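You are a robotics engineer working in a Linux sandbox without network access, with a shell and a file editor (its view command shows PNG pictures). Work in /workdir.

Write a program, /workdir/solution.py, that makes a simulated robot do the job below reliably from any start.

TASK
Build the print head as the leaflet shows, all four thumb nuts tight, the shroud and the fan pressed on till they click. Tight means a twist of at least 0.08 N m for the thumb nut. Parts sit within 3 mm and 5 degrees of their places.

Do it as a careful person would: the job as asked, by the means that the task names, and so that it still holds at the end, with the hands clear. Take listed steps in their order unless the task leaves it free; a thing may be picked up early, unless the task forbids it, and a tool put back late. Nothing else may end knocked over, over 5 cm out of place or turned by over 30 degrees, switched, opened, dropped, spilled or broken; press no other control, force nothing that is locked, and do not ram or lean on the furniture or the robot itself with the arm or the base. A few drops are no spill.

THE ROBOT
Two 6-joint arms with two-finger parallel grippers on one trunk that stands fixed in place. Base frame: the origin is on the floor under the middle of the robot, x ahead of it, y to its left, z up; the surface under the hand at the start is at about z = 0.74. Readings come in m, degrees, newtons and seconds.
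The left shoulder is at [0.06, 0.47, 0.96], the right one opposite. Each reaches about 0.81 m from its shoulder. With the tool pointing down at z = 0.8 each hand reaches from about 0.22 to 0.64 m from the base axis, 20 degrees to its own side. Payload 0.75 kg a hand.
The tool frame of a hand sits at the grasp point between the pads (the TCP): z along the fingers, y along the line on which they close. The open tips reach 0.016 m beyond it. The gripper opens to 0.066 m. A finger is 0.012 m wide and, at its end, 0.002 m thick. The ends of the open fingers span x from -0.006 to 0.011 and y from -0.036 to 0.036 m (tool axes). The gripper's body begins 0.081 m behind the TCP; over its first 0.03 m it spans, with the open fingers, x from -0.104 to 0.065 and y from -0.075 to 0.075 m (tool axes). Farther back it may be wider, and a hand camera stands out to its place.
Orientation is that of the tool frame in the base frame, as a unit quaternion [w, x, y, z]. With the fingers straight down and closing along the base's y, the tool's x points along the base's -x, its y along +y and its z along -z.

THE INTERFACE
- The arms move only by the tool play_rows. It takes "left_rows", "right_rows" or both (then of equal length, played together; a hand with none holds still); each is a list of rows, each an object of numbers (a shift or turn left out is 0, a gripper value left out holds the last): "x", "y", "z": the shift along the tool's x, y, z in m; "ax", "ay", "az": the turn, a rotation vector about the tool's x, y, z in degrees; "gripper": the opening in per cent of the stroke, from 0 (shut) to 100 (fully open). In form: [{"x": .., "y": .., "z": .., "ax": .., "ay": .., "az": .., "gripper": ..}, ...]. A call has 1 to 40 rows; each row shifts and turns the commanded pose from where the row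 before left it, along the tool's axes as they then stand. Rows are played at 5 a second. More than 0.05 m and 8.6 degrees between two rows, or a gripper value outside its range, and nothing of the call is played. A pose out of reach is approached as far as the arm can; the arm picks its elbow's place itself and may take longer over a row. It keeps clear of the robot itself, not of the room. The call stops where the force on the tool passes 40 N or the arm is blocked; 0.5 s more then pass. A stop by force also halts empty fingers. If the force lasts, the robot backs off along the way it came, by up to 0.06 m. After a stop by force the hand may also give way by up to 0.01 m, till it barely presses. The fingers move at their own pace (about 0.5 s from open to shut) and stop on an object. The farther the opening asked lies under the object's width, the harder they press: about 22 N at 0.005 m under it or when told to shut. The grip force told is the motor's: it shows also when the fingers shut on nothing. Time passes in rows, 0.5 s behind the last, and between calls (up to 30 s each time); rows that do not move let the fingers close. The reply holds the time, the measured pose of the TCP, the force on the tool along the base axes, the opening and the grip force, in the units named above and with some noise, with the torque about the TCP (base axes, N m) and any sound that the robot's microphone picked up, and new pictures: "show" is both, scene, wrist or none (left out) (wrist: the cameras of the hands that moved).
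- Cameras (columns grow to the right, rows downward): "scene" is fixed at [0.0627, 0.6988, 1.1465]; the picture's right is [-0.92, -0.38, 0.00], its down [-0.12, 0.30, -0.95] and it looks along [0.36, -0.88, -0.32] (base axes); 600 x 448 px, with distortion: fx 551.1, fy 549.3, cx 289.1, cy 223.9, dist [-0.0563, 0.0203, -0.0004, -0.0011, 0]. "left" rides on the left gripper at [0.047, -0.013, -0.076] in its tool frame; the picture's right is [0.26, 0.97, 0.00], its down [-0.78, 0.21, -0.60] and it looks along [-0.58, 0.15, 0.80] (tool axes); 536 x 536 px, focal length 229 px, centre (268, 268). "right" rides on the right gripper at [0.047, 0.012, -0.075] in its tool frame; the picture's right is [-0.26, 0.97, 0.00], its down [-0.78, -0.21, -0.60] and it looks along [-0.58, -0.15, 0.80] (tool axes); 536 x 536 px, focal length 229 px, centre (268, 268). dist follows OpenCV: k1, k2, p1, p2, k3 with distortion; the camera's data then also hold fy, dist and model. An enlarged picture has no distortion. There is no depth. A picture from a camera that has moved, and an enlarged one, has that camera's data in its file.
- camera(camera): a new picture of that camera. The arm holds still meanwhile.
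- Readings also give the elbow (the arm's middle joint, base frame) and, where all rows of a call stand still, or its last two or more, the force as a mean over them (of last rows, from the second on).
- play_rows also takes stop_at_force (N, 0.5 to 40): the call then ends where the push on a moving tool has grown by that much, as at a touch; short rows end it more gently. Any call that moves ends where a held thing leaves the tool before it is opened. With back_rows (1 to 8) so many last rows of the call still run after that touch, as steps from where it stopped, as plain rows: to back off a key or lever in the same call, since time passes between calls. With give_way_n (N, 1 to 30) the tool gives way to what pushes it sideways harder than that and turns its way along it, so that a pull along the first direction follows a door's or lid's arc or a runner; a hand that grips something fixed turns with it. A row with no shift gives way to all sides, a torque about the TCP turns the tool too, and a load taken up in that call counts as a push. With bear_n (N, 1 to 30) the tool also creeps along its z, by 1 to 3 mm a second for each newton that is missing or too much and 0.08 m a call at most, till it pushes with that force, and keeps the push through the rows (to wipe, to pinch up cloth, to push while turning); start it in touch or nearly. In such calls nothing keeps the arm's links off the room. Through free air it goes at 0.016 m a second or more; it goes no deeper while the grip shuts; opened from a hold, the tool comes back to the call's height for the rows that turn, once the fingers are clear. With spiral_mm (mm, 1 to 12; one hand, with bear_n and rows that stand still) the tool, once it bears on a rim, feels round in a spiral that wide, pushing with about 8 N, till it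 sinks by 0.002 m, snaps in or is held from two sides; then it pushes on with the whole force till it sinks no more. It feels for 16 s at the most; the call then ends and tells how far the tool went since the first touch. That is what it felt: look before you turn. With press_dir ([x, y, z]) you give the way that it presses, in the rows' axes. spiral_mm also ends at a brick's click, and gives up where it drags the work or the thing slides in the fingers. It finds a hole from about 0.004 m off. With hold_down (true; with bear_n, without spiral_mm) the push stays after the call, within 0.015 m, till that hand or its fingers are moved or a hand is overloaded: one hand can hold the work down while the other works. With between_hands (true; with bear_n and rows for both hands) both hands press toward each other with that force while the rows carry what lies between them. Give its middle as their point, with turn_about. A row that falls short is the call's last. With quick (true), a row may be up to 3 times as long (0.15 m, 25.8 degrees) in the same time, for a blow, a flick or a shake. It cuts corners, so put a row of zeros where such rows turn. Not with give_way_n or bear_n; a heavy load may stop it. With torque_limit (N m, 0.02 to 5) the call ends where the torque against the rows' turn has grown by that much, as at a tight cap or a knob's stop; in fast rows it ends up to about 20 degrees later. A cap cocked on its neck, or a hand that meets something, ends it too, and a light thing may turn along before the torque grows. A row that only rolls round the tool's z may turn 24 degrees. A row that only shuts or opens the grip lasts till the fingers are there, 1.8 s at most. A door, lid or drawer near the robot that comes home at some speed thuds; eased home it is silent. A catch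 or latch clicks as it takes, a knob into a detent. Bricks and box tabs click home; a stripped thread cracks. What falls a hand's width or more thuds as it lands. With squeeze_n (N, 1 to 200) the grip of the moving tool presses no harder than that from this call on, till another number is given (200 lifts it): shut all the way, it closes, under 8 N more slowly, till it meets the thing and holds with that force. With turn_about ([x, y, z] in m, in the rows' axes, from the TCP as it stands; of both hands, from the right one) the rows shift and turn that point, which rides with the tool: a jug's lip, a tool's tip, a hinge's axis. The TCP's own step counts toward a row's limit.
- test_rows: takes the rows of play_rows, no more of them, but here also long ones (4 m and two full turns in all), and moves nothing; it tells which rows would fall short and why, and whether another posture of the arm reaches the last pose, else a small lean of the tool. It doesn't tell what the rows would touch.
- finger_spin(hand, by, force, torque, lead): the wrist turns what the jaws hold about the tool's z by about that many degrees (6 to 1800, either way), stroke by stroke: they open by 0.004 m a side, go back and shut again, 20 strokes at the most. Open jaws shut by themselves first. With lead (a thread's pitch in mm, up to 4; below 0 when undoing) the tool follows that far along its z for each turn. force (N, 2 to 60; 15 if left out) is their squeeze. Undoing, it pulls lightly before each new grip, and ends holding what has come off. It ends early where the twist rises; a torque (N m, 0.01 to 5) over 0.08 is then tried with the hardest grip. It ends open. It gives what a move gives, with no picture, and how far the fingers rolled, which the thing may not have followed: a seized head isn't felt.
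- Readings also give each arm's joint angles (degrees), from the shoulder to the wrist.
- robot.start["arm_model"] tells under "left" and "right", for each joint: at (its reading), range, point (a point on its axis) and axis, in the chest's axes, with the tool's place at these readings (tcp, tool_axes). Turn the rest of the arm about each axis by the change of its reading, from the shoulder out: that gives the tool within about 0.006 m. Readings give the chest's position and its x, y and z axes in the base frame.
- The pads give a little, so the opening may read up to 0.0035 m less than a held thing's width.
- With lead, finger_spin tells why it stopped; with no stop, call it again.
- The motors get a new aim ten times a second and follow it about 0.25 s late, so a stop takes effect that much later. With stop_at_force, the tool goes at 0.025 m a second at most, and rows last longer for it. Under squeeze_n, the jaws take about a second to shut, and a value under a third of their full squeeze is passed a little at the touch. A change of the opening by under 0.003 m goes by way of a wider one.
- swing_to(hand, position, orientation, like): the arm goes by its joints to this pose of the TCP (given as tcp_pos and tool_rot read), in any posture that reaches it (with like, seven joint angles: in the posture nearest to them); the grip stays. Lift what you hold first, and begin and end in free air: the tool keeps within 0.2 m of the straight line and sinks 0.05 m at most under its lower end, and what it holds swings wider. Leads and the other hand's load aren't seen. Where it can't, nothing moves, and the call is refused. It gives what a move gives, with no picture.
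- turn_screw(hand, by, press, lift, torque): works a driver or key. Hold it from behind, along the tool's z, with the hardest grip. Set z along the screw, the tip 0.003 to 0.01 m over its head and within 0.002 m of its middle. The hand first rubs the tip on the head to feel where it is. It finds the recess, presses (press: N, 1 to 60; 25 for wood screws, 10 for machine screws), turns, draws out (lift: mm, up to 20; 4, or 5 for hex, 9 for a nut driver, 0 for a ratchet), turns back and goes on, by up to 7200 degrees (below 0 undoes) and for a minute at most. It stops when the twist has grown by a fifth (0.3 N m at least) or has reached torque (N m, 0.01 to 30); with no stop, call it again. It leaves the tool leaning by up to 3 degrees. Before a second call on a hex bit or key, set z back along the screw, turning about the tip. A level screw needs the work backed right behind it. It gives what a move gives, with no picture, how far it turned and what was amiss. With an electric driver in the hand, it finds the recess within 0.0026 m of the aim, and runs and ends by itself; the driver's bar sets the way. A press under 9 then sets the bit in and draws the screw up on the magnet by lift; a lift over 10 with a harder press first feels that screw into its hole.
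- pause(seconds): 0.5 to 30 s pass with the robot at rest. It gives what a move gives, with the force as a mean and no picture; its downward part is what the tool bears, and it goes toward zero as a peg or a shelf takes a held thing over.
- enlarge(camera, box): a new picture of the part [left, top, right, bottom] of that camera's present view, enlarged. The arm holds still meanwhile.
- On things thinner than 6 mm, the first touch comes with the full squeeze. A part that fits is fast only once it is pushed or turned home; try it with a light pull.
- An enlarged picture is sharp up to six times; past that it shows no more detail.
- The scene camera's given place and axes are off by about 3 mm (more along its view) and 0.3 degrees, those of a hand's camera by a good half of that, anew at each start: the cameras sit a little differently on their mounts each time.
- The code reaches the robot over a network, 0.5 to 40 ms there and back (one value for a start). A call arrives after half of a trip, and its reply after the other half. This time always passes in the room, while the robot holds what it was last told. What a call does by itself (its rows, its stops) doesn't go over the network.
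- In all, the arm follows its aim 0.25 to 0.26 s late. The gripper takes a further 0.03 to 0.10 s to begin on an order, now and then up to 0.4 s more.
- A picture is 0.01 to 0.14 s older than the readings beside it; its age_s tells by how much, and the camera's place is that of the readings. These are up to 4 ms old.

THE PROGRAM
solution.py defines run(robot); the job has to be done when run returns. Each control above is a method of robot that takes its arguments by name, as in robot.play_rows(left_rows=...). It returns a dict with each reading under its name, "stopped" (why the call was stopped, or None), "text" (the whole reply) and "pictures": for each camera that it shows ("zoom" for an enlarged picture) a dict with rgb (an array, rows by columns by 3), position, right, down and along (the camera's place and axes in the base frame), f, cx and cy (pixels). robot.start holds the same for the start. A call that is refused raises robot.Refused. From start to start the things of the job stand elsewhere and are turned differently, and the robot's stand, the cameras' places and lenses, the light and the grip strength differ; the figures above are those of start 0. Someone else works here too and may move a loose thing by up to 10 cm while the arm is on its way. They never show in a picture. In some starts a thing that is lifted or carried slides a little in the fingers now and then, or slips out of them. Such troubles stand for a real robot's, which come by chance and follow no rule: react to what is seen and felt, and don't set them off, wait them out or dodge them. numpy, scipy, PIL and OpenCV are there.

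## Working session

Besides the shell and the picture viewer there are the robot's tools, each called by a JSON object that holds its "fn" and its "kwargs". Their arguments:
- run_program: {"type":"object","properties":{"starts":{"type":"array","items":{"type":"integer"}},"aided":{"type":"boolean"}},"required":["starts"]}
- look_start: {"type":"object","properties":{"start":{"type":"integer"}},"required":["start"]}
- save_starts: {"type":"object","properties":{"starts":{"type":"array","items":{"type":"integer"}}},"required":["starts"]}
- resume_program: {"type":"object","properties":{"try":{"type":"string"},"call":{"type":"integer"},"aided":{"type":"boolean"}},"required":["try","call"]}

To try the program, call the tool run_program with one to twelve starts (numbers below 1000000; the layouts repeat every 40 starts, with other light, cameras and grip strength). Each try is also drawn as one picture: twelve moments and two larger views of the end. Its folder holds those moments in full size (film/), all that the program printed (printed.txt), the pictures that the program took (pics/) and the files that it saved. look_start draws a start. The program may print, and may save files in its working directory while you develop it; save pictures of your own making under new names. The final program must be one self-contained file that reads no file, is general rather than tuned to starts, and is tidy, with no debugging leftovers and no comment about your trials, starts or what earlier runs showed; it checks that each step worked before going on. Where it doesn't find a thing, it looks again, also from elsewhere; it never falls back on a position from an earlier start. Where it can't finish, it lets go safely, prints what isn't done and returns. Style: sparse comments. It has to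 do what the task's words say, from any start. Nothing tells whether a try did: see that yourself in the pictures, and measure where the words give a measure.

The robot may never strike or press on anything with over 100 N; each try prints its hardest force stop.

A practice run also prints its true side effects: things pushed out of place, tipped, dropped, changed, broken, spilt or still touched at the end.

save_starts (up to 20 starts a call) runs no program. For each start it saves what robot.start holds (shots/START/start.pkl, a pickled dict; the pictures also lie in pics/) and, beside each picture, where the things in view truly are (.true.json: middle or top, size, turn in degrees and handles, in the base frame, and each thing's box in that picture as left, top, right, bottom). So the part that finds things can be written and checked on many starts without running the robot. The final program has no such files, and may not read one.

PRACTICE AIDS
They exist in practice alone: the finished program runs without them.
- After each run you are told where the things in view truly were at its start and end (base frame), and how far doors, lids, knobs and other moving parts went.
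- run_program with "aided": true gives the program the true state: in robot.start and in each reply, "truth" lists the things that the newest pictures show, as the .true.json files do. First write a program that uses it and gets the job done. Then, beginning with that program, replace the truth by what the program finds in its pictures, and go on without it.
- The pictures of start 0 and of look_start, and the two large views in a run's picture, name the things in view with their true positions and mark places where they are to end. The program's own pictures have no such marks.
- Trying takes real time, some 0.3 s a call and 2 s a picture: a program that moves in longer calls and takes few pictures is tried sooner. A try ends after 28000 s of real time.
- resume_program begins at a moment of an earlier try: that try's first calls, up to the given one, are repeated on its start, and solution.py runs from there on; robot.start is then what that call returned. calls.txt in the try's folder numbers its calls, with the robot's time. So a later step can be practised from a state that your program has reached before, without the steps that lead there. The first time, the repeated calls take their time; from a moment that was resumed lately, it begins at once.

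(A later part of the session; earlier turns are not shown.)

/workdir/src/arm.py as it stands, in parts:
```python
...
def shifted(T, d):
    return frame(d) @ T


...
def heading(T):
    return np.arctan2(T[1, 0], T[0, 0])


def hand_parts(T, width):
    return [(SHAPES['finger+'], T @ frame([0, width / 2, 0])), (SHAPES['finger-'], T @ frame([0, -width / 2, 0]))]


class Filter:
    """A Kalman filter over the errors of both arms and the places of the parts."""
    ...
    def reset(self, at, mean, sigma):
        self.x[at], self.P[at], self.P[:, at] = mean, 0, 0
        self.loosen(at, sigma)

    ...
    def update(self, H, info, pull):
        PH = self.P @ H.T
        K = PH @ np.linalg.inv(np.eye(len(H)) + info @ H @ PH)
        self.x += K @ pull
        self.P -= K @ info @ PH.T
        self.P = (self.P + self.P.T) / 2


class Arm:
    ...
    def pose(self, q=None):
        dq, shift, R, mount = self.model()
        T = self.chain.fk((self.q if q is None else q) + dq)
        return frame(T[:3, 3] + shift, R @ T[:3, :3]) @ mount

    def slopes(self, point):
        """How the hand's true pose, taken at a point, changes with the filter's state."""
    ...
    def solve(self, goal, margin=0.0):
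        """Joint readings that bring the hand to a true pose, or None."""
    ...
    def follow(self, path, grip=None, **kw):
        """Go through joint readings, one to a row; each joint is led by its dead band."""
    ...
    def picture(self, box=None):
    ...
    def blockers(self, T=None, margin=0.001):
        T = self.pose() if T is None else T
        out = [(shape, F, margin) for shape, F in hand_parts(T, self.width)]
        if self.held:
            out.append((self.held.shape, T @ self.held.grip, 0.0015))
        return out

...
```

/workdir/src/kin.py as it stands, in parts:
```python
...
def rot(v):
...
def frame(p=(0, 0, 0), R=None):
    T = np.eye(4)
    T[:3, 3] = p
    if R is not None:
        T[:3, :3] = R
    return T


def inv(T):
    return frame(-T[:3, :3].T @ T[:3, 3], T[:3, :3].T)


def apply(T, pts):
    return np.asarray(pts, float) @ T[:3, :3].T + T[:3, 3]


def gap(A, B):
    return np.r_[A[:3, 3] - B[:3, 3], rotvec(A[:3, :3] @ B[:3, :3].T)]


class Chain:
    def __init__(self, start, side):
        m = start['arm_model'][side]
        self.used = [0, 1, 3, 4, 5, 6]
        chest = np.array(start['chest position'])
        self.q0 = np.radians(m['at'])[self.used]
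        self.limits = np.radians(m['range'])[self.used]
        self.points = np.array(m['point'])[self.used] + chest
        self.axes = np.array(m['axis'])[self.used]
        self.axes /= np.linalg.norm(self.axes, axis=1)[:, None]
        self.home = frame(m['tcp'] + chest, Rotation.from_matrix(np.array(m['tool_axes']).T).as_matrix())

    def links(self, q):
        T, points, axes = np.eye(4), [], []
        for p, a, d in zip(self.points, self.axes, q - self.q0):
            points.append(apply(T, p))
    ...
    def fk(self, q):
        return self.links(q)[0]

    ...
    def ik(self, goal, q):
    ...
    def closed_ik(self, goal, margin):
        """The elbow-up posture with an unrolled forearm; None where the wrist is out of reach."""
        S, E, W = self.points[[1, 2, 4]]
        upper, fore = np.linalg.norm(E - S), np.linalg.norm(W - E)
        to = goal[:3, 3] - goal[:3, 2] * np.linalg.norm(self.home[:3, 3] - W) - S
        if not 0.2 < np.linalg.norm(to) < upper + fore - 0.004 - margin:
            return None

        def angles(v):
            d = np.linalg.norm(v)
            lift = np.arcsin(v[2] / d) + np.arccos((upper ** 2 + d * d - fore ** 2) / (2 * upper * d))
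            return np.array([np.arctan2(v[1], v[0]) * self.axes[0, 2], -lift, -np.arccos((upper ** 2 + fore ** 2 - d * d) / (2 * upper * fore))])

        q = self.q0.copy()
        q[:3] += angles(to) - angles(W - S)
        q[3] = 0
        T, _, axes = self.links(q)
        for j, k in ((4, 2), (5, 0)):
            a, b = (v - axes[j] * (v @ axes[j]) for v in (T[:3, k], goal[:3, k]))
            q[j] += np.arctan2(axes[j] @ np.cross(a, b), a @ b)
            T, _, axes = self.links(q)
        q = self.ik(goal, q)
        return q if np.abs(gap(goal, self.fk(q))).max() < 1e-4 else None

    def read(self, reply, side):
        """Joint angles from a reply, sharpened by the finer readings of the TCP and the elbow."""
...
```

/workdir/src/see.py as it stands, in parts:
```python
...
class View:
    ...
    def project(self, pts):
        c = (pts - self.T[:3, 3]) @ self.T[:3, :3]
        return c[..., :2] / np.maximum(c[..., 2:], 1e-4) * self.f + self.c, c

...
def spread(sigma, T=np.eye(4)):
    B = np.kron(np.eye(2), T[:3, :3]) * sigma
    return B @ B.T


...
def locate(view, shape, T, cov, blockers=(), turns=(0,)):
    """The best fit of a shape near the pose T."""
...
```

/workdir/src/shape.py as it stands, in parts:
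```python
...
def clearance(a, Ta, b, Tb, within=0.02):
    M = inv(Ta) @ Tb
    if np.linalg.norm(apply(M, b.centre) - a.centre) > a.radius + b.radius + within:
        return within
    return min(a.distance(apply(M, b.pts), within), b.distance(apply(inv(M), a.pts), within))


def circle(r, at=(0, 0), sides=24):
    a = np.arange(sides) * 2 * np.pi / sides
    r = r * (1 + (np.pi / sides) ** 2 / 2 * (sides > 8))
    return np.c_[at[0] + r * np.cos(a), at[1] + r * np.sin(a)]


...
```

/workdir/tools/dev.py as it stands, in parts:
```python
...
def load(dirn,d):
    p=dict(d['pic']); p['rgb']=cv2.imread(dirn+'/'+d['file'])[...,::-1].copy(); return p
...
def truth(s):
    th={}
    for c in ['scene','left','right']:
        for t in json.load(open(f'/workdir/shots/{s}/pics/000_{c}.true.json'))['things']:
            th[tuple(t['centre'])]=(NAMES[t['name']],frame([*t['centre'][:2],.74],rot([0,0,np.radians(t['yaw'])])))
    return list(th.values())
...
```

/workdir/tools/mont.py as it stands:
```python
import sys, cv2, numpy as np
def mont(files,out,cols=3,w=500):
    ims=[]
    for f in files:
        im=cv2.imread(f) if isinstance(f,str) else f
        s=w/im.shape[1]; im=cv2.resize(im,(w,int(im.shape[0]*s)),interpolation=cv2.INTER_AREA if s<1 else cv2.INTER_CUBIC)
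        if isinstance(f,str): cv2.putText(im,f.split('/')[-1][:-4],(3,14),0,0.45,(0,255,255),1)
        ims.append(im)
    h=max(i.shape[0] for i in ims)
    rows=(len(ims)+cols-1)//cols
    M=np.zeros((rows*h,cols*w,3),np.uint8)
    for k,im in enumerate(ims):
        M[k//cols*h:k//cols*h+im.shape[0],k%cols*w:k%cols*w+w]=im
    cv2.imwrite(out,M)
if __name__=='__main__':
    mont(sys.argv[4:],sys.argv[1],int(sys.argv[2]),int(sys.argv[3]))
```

View /workdir/start0/pics/000_scene.png

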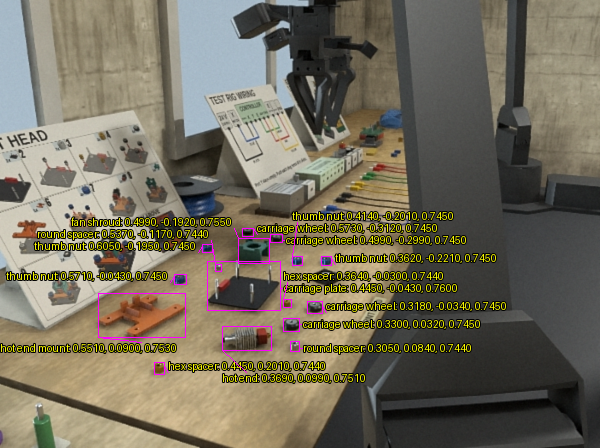

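```bash
cd /workdir; python3 - <<'E'
import sys; sys.path.insert(0,'tools')
from dev import *
for s in range(20):
    th=truth(s)
    pl=[T for n,T in th if n=='plate']
    print(s,len(th),[ (n,(T[:2,3]).round(2).tolist(),int(np.degrees(heading(T)))) for n,T in th if n in('plate','mount')])
# plot layouts
import cv2
ims=[]
col=dict(plate=(40,40,40),round=(200,200,200),hex=(40,180,220),wheel=(90,90,90),nut=(220,80,20),mount=(0,120,255),hotend=(60,60,220),shroud=(160,160,0),fan=(0,0,0))
for s in range(20):
    im=np.full((300,480,3),(150,190,220),np.uint8)
    f=lambda p:np.c_[240-p[:,1]*500,300-(p[:,0]-.12)*500]
    for n,T in truth(s):
        for sol in SHAPES[n].solids:
            cv2.fillConvexPoly(im,cv2.convexHull(f(apply(T,sol[3])).astype(np.int32)),col[n])
    for sg in(1,-1):
        cv2.circle(im,tuple(f(np.array([[.06,.47*sg]]))[0].astype(int).tolist()),int(.58*500),(0,0,255),1)
    cv2.putText(im,str(s),(5,20),0,.7,(0,0,0),2)
    ims.append(im)
mont(ims,'view/lay.png',4,480)
E
```

```text
0 16 [('plate', [0.44, -0.04], -86), ('mount', [0.55, 0.09], -101)]
1 16 [('plate', [0.47, 0.01], 114), ('mount', [0.49, 0.18], -77)]
2 16 [('plate', [0.57, 0.02], 38), ('mount', [0.42, 0.01], -128)]
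3 16 [('plate', [0.55, 0.37], -170), ('mount', [0.42, 0.23], 11)]
4 16 [('plate', [0.56, -0.23], 157), ('mount', [0.54, 0.24], -41)]
5 16 [('plate', [0.46, -0.01], -90), ('mount', [0.44, 0.18], -11)]
6 16 [('plate', [0.43, 0.08], 92), ('mount', [0.54, 0.23], 179)]
7 16 [('plate', [0.4, -0.0], 151), ('mount', [0.54, 0.23], -87)]
8 16 [('plate', [0.58, 0.09], 163), ('mount', [0.5, 0.25], -119)]
9 16 [('plate', [0.52, 0.0], -147), ('mount', [0.6, 0.29], 58)]
10 16 [('plate', [0.45, -0.08], -79), ('mount', [0.49, 0.13], 130)]
11 16 [('plate', [0.59, 0.01], 20), ('mount', [0.55, 0.24], 23)]
12 16 [('plate', [0.52, -0.06], 14), ('mount', [0.58, 0.24], -45)]
13 16 [('plate', [0.45, -0.0], 125), ('mount', [0.53, 0.31], 125)]
14 16 [('plate', [0.51, 0.05], 118), ('mount', [0.55, 0.33], -139)]
15 16 [('plate', [0.4, -0.06], -90), ('mount', [0.45, 0.11], 67)]
16 16 [('plate', [0.53, 0.1], -93), ('mount', [0.43, 0.31], -26)]
17 16 [('plate', [0.53, -0.08], -180), ('mount', [0.51, 0.14], -115)]
18 16 [('plate', [0.46, 0.1], -43), ('mount', [0.42, 0.31], -52)]
19 16 [('plate', [0.47, 0.11], -166), ('mount', [0.52, 0.24], -105)]
```

View /workdir/view/lay.png

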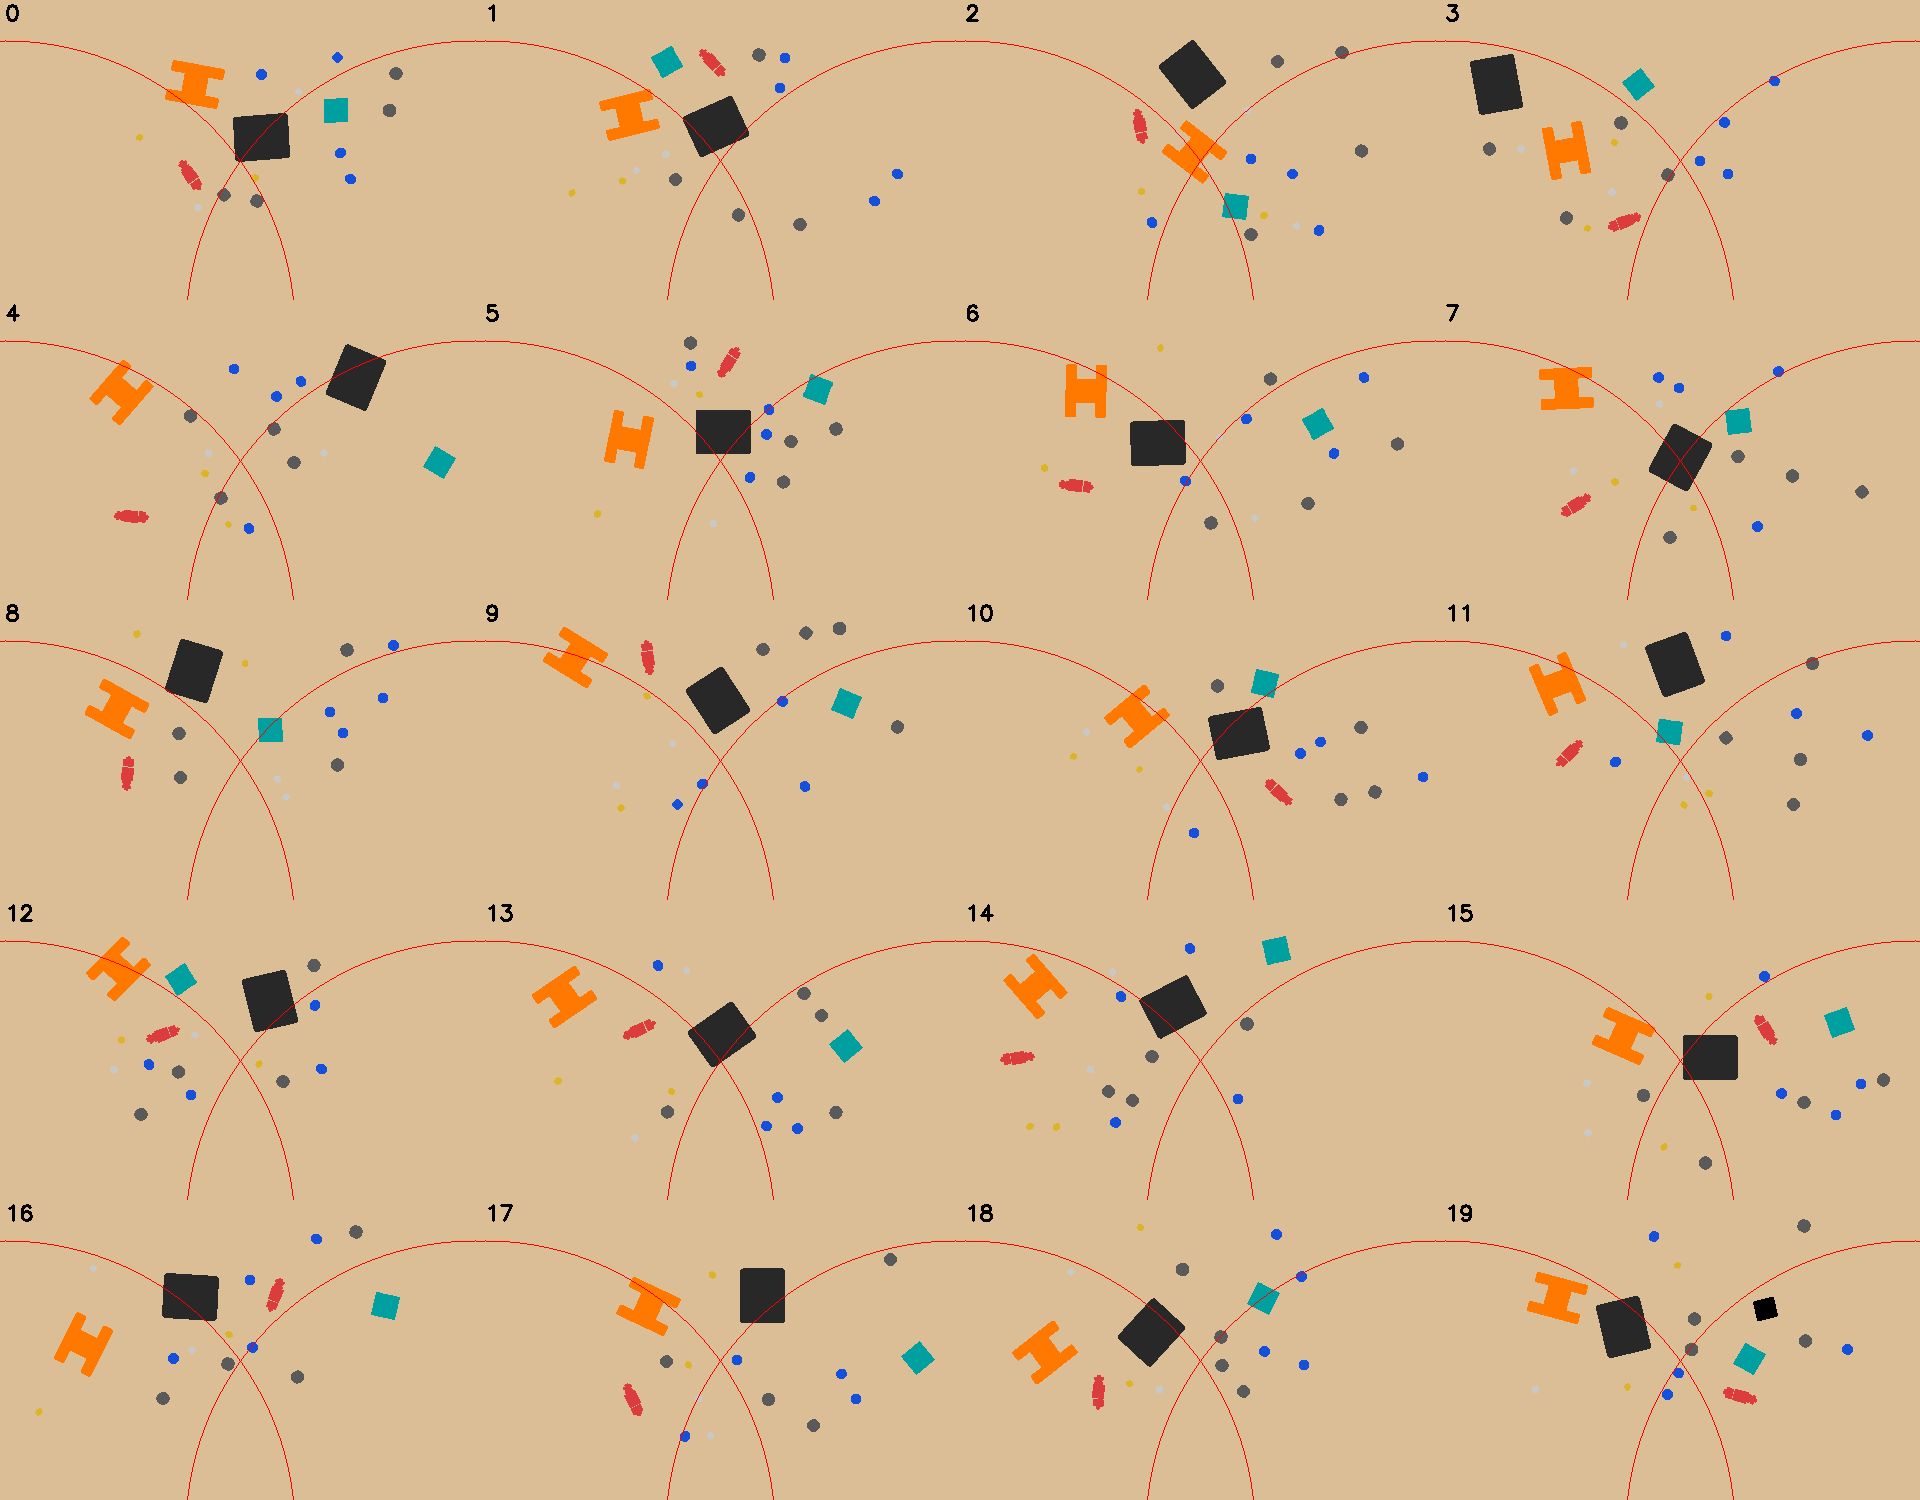

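```bash
cd /workdir; cat > src/bench.py <<'E'


class Part:
    """A loose part; it rests on the table unless a hand holds it at the pose grip."""

    def __init__(self, kind, filt, T, sigma):
        self.kind, self.shape, self.filt = kind, SHAPES[kind], filt
        self.at = filt.add([T[0, 3], T[1, 3], heading(T)], sigma)
        self.grip, self.seen = None, 0.0

    @property
    def T(self):
        x, y, yaw = self.filt.x[self.at]
        return frame([x, y, TABLE], rot([0, 0, yaw]))

    def put(self, T, sigma):
        self.filt.reset(self.at, [T[0, 3], T[1, 3], heading(T)], sigma)


class Bench:
    """Both arms and what is known of the parts on the table."""

    def __init__(self, robot):
        self.filt = Filter()
        self.arms = [Arm(robot, side, self.filt) for side in ('left', 'right')]
        self.parts, self.plate = [], None

    def lying(self, but=None):
        return [p for p in self.parts if p.grip is None and p is not but]

    def sight(self, arm, view, part):
        """Match one part in a picture and learn from it where the part and the hand are."""
        view.T, T = arm.pose() @ arm.eye, part.T
        uv, c = view.project(apply(T, part.shape.centre))
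        size = part.shape.radius * view.f / max(c[2], 0.01)
        if c[2] < 0.02 or size < 4 or (uv < -size).any() or (uv > view.size + size).any():
            return None
        H = -arm.slopes(T[:3, 3])
        H[[0, 1, 5], part.at] = np.eye(3)
        ray = (T[:3, 3] - view.T[:3, 3]) / np.linalg.norm(T[:3, 3] - view.T[:3, 3])
        pixel, span = c[2] / view.f, part.shape.radius
        edge = 0.00008 + 0.25 * pixel
        noise = np.diag([edge ** 2] * 3 + [(edge / span) ** 2] * 3)
        noise[:3, :3] += np.outer(ray, ray) * (edge * c[2] / span) ** 2
        others = [(p.shape, p.T, 0.001) for p in self.lying(part) if np.linalg.norm(p.T[:2, 3] - T[:2, 3]) < 0.15]
        cov = H @ self.filt.P @ H.T
        body = locate(view, part.shape, T, cov + noise / 4, arm.blockers() + others)
        good = body.count >= 16 and body.score > PASS[part.kind] and body.surprise < 30
        dbg.fit(view, part, body, good, T)  #DBG
        if good:
            damp = np.linalg.inv(np.eye(6) + body.info @ noise)
            self.filt.update(H, damp @ body.info, damp @ (body.info @ gap(body.T, T) + body.pull))
        return good if body.count >= 16 else None

    def look(self, arm, box=None):
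        """Take a picture; tells for each part whether it was found (None: out of sight)."""
        view = arm.picture(box)
        found = {part: self.sight(arm, view, part) for part in sorted(self.lying(), key=lambda p: -p.shape.radius)}
        view.T = arm.pose() @ arm.eye
        dbg.view(view, arm)  #DBG
        return view, found

    def fit_grip(self, arm, view, sigma):
        part, T = arm.held, view.T
        view.T = arm.eye
        middle = frame(apply(part.grip, part.shape.centre) - part.grip[:3, 3])
        lever = np.eye(6)
        lever[:3, 3:] = np.cross(np.eye(3), part.grip[:3, 3] - PAD).T
        cov = lever @ spread(sigma) @ lever.T
        body = locate(view, part.shape, part.grip, cov, [(s, F, 0.0006) for s, F in hand_parts(np.eye(4), arm.width)])
        dbg.grip(view, part, body, arm)  #DBG
        view.T = T
        if body.score > PASS[part.kind]:
            part.grip = body.T
        return body.score > PASS[part.kind]

    def room(self, T, width, part=None, within=0.012):
        """The least distance between a hand at this pose and anything on the bench."""
        pieces = hand_parts(T, width) + [(SHAPES['palm'], T)]
        least = min(within, apply(T, SHAPES['palm'].corners)[:, 2].min() - TABLE - 0.005)
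        for other in self.lying(part):
            place = other.T
            for shape, F in pieces:
                least = min(least, clearance(shape, F, other.shape, place, within))
        return least

    def rise(self, arm, T, margin):
        """How far a hand at this pose must rise to pass over what lies there."""
        pieces = hand_parts(T, arm.width) + [(SHAPES['palm'], T)] + ([(arm.held.shape, T @ arm.held.grip)] if arm.held else [])
        pts = np.vstack([apply(F, shape.pts[::3]) for shape, F in pieces])
        need = TABLE - pts[:, 2].min()
        for other in self.lying():
            near = np.linalg.norm(pts[:, :2] - apply(other.T, other.shape.centre)[:2], axis=1) < other.shape.radius + 0.02
            if near.any():
                need = max(need, TABLE + other.shape.corners[:, 2].max() - pts[near, 2].min())
        return need + margin

    def travel(self, arm, goal, grip=None, **kw):
        """Go to a pose, over whatever lies between."""
        for other in self.arms:
            if other is not arm and not other.parked:
                self.park(other)
        return self.swing(arm, goal, grip, **kw)

    def swing(self, arm, goal, grip=None, **kw):
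        end = arm.solve(goal)
        if end is None:
            return False
        start, margin = arm.pose(), 0.014 if arm.held else 0.025
        n = int(max(np.linalg.norm(gap(goal, start)[:3]) / 0.04, np.abs(end - arm.q).max() / 0.13)) + 1
        joints = np.linspace(arm.q, end, n + 1)
        poses = [arm.pose(q) for q in joints]
        level = np.linspace(start[2, 3], goal[2, 3], n + 1)
        need = np.array([T[2, 3] + self.rise(arm, T, margin) for T in poses])
        need = np.max([need, np.r_[need[1:], 0], np.r_[0, need[:-1]]], axis=0)
        if n < 2:
            need[:] = 0
        path = [arm.chain.ik(shifted(arm.chain.fk(q), UP * (z - T[2, 3])), q) for q, T, z in zip(joints, poses, np.maximum(level, need))]
        if need[0] < start[2, 3]:
            path = path[1:]
        if need[-1] > goal[2, 3]:
            path.append(end)
        return arm.follow(path, grip, **kw)

    def park(self, arm):
        self.swing(arm, frame([0.33, 0.4 * arm.sign, TABLE + 0.2], rot([0, 0, -0.25 * arm.sign]) @ DOWN))
        arm.parked = True
E
cat > src/plan.py <<'E'


PAD = np.array([0.0035, 0, 0.012])
TIPS = np.array([(x, 0, 0.016) for x in (-0.0013, 0.0085)])
PASS = {'plate': 0.4, 'mount': 0.45, 'hotend': 0.35, 'shroud': 0.45, 'fan': 0.45, 'wheel': 0.5, 'nut': 0.5, 'round': 0.45, 'hex': 0.45}
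ANY = range(0, 360, 15)
# Where the fingers may close on each kind: place (mm), headings (degrees), width and height of the tips (mm).
GRIPS = {
    'round': [((0, 0), ANY, 12, 2)],
    'hex': [((0, 0), range(0, 360, 60), 12, 2)],
    'wheel': [((0, 0), ANY, 24, 2.5)],
    'nut': [((0, 0), ANY, 19.4, 2.5)],
    'mount': [((0, 4), (90, 270), 29.4, 6)],
    'hotend': [((0, 2), (90, 270), 22, 12)],
    'shroud': [((0, 0), range(0, 360, 90), 46, 19)],
    'fan': [((0, 0), range(0, 360, 90), 40, 3)],
    'plate': [(at, ANY, 5, 10) for at in POSTS],
}
TURNS = {'round': ANY, 'hex': ANY, 'wheel': ANY, 'nut': ANY, 'mount': [0], 'hotend': [0], 'shroud': [0, 180], 'fan': range(0, 360, 90)}
STEEPEST = {'round': 20, 'hex': 20, 'wheel': 20, 'nut': 0, 'mount': 10, 'hotend': 10, 'shroud': 10, 'fan': 10, 'plate': 45}


class Grasp:
    """A pose of the hand in a part's frame."""

    def __init__(self, kind, at, yaw, width, height, tilt):
        R = rot([0, 0, np.radians(yaw)]) @ rot([0, -np.radians(tilt), 0]) @ DOWN
        pad = R @ (PAD - [0.002 * (kind == 'nut' and not tilt), 0, 0])
        self.T = frame([at[0] / 1000 - pad[0], at[1] / 1000 - pad[1], height / 1000 - (TIPS @ R[2]).min()], R)
        self.width, self.tilt = width / 1000, tilt
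        self.opening = min(self.width + 0.02, STROKE)
        self.cost = (tilt / 15) ** 2 + 0.3 * (tilt != 0)


def grasps(kind, steepest):
    tilts = [t for t in (0, 10, -10, 20, -20, 30, -30, 38, 45) if abs(t) <= steepest]
    return [Grasp(kind, at, yaw, width, height, tilt) for at, yaws, width, height in GRIPS[kind] for yaw in yaws for tilt in tilts]


def strain(arm, T):
    """A quick measure of how awkward a pose is for an arm."""
    out = T[:3, 3] - T[:3, 2] * arm.chain.hand - arm.shoulder
    spare = arm.chain.stretch - np.linalg.norm(out)
    roll = np.arctan2(np.cross(out, -T[:3, 0])[2], -out[:2] @ T[:2, 0])
    return np.inf if spare < 0.012 else 0.03 / spare + 0.12 * roll ** 2


def workable(bench, arm, T, width, part, cache):
    """The added cost of a pose once reach and neighbours are checked; infinite where it won't do."""
    key = (arm.side, round(width, 4), *np.round(T[:3] + 1e-7, 4).ravel())
    if key not in cache:
        cache[key] = np.inf
        if all(arm.solve(shifted(T, UP * z), 0.006) is not None for z in (0, 0.045)):
            room = bench.room(T, width, part)
            if room > 0.002:
                cache[key] = 0.012 / room - 1
    return cache[key]


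def plan_move(bench, part, source, seats, steepest, cache, limit=np.inf):
    """The best (cost, arm, grasp, seat) that takes a part from source to one of the (cost, seat) pairs."""
    options = []
    for arm in bench.arms:
        for grasp in grasps(part.kind, steepest):
            first = grasp.cost + strain(arm, source @ grasp.T) + 0.15 * arm.parked
            if first < limit:
                options += [(first + strain(arm, seat @ grasp.T) + cost(seat @ grasp.T), arm, grasp, seat) for cost, seat in seats]
    best = None
    for cost, arm, grasp, seat in sorted(options, key=lambda o: o[0]):
        if cost >= limit:
            break
        cost += workable(bench, arm, source @ grasp.T, grasp.opening, part, cache)
        if cost < limit:
            cost += workable(bench, arm, seat @ grasp.T, grasp.width + 0.008, part, cache)
        if cost < limit and min(clearance(shape, F, part.shape, np.eye(4)) for shape, F in
                                hand_parts(grasp.T, grasp.opening) + [(SHAPES['palm'], grasp.T)]) > 0.002:
            limit, best = cost, (cost, arm, grasp, seat)
    return best
E
python3 - <<'E'
s=open('/workdir/src/kin.py').read()
s=s.replace("""np.array(m['tool_axes']).T).as_matrix())
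""","""np.array(m['tool_axes']).T).as_matrix())
        S, E, W = self.points[[1, 2, 4]]
        self.upper, self.fore, self.hand = (np.linalg.norm(v) for v in (E - S, W - E, self.home[:3, 3] - W))
        self.stretch = self.upper + self.fore
""")
s=s.replace("""        S, E, W = self.points[[1, 2, 4]]
        upper, fore = np.linalg.norm(E - S), np.linalg.norm(W - E)
        to = goal[:3, 3] - goal[:3, 2] * np.linalg.norm(self.home[:3, 3] - W) - S
        if not 0.2 < np.linalg.norm(to) < upper + fore - 0.004 - margin:""","""        S, W, upper, fore = self.points[1], self.points[4], self.upper, self.fore
        to = goal[:3, 3] - goal[:3, 2] * self.hand - S
        if not 0.2 < np.linalg.norm(to) < self.stretch - 0.004 - margin:""")
open('/workdir/src/kin.py','w').write(s)
E
python3 - <<'E'
import sys; sys.path.insert(0,'/workdir/tools')
from dev import *
st=pickle.load(open('/workdir/shots/0/start.pkl','rb'))
c=Chain(st,'right'); print(c.upper,c.fore,c.hand,np.degrees(c.limits))
import time
T=frame([.4,-.1,.76],DOWN); t=time.time()
for i in range(50): c.closed_ik(T,0)
print((time.time()-t)/50)
print(circle(6.9,sides=6))
E
cat runs/006_start0/calls.txt | head -5; ls runs/006_start0
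```

```text
0.3058059678946766 0.29998483294993433 0.19981061032888117 [[-175.  175.]
 [-104.   70.]
 [   2.  178.]
 [-175.  175.]
 [-105.  126.]
 [-175.  175.]]
0.0009183406829833985
[[ 6.9   0.  ]
 [ 3.45  5.98]
 [-3.45  5.98]
 [-6.9   0.  ]
 [-3.45 -5.98]
 [ 3.45 -5.98]]
1 2.0 s swing_to
2 3.4 s swing_to
3 5.3 s play_rows
4 6.6 s play_rows
5 7.9 s play_rows
c003.png
c004.png
c005.png
c006.png
c007.png
c008.png
c009.png
c011.png
c012.png
c013.png
c014.png
c015.png
c016.png
c017.png
c018.png
c021.png
c022.png
c023.png
c024.png
c025.png
c026.png
c027.png
c028.png
c031.png
c032.png
c033.png
c034.png
c035.png
c036.png
c037.png
c038.png
c041.png
c042.png
c043.png
c044.png
c045.png
c046.png
c047.png
c048.png
c052.png
c053.png
c054.png
c055.png
c056.png
c057.png
c058.png
c060.png
c061.png
c062.png
c063.png
c064.png
c065.png
c066.png
c067.png
c070.png
c071.png
c072.png
c073.png
c074.png
c075.png
c076.png
c077.png
c080.png
c081.png
c082.png
c083.png
c084.png
c085.png
c086.png
c087.png
c090.png
c091.png
c092.png
c093.png
c094.png
c095.png
c096.png
c097.png
c100.png
c101.png
c102.png
c103.png
c104.png
c105.png
c106.png
c107.png
calls.txt
film
film.png
log.pkl
pics
printed.txt
solution.py
```

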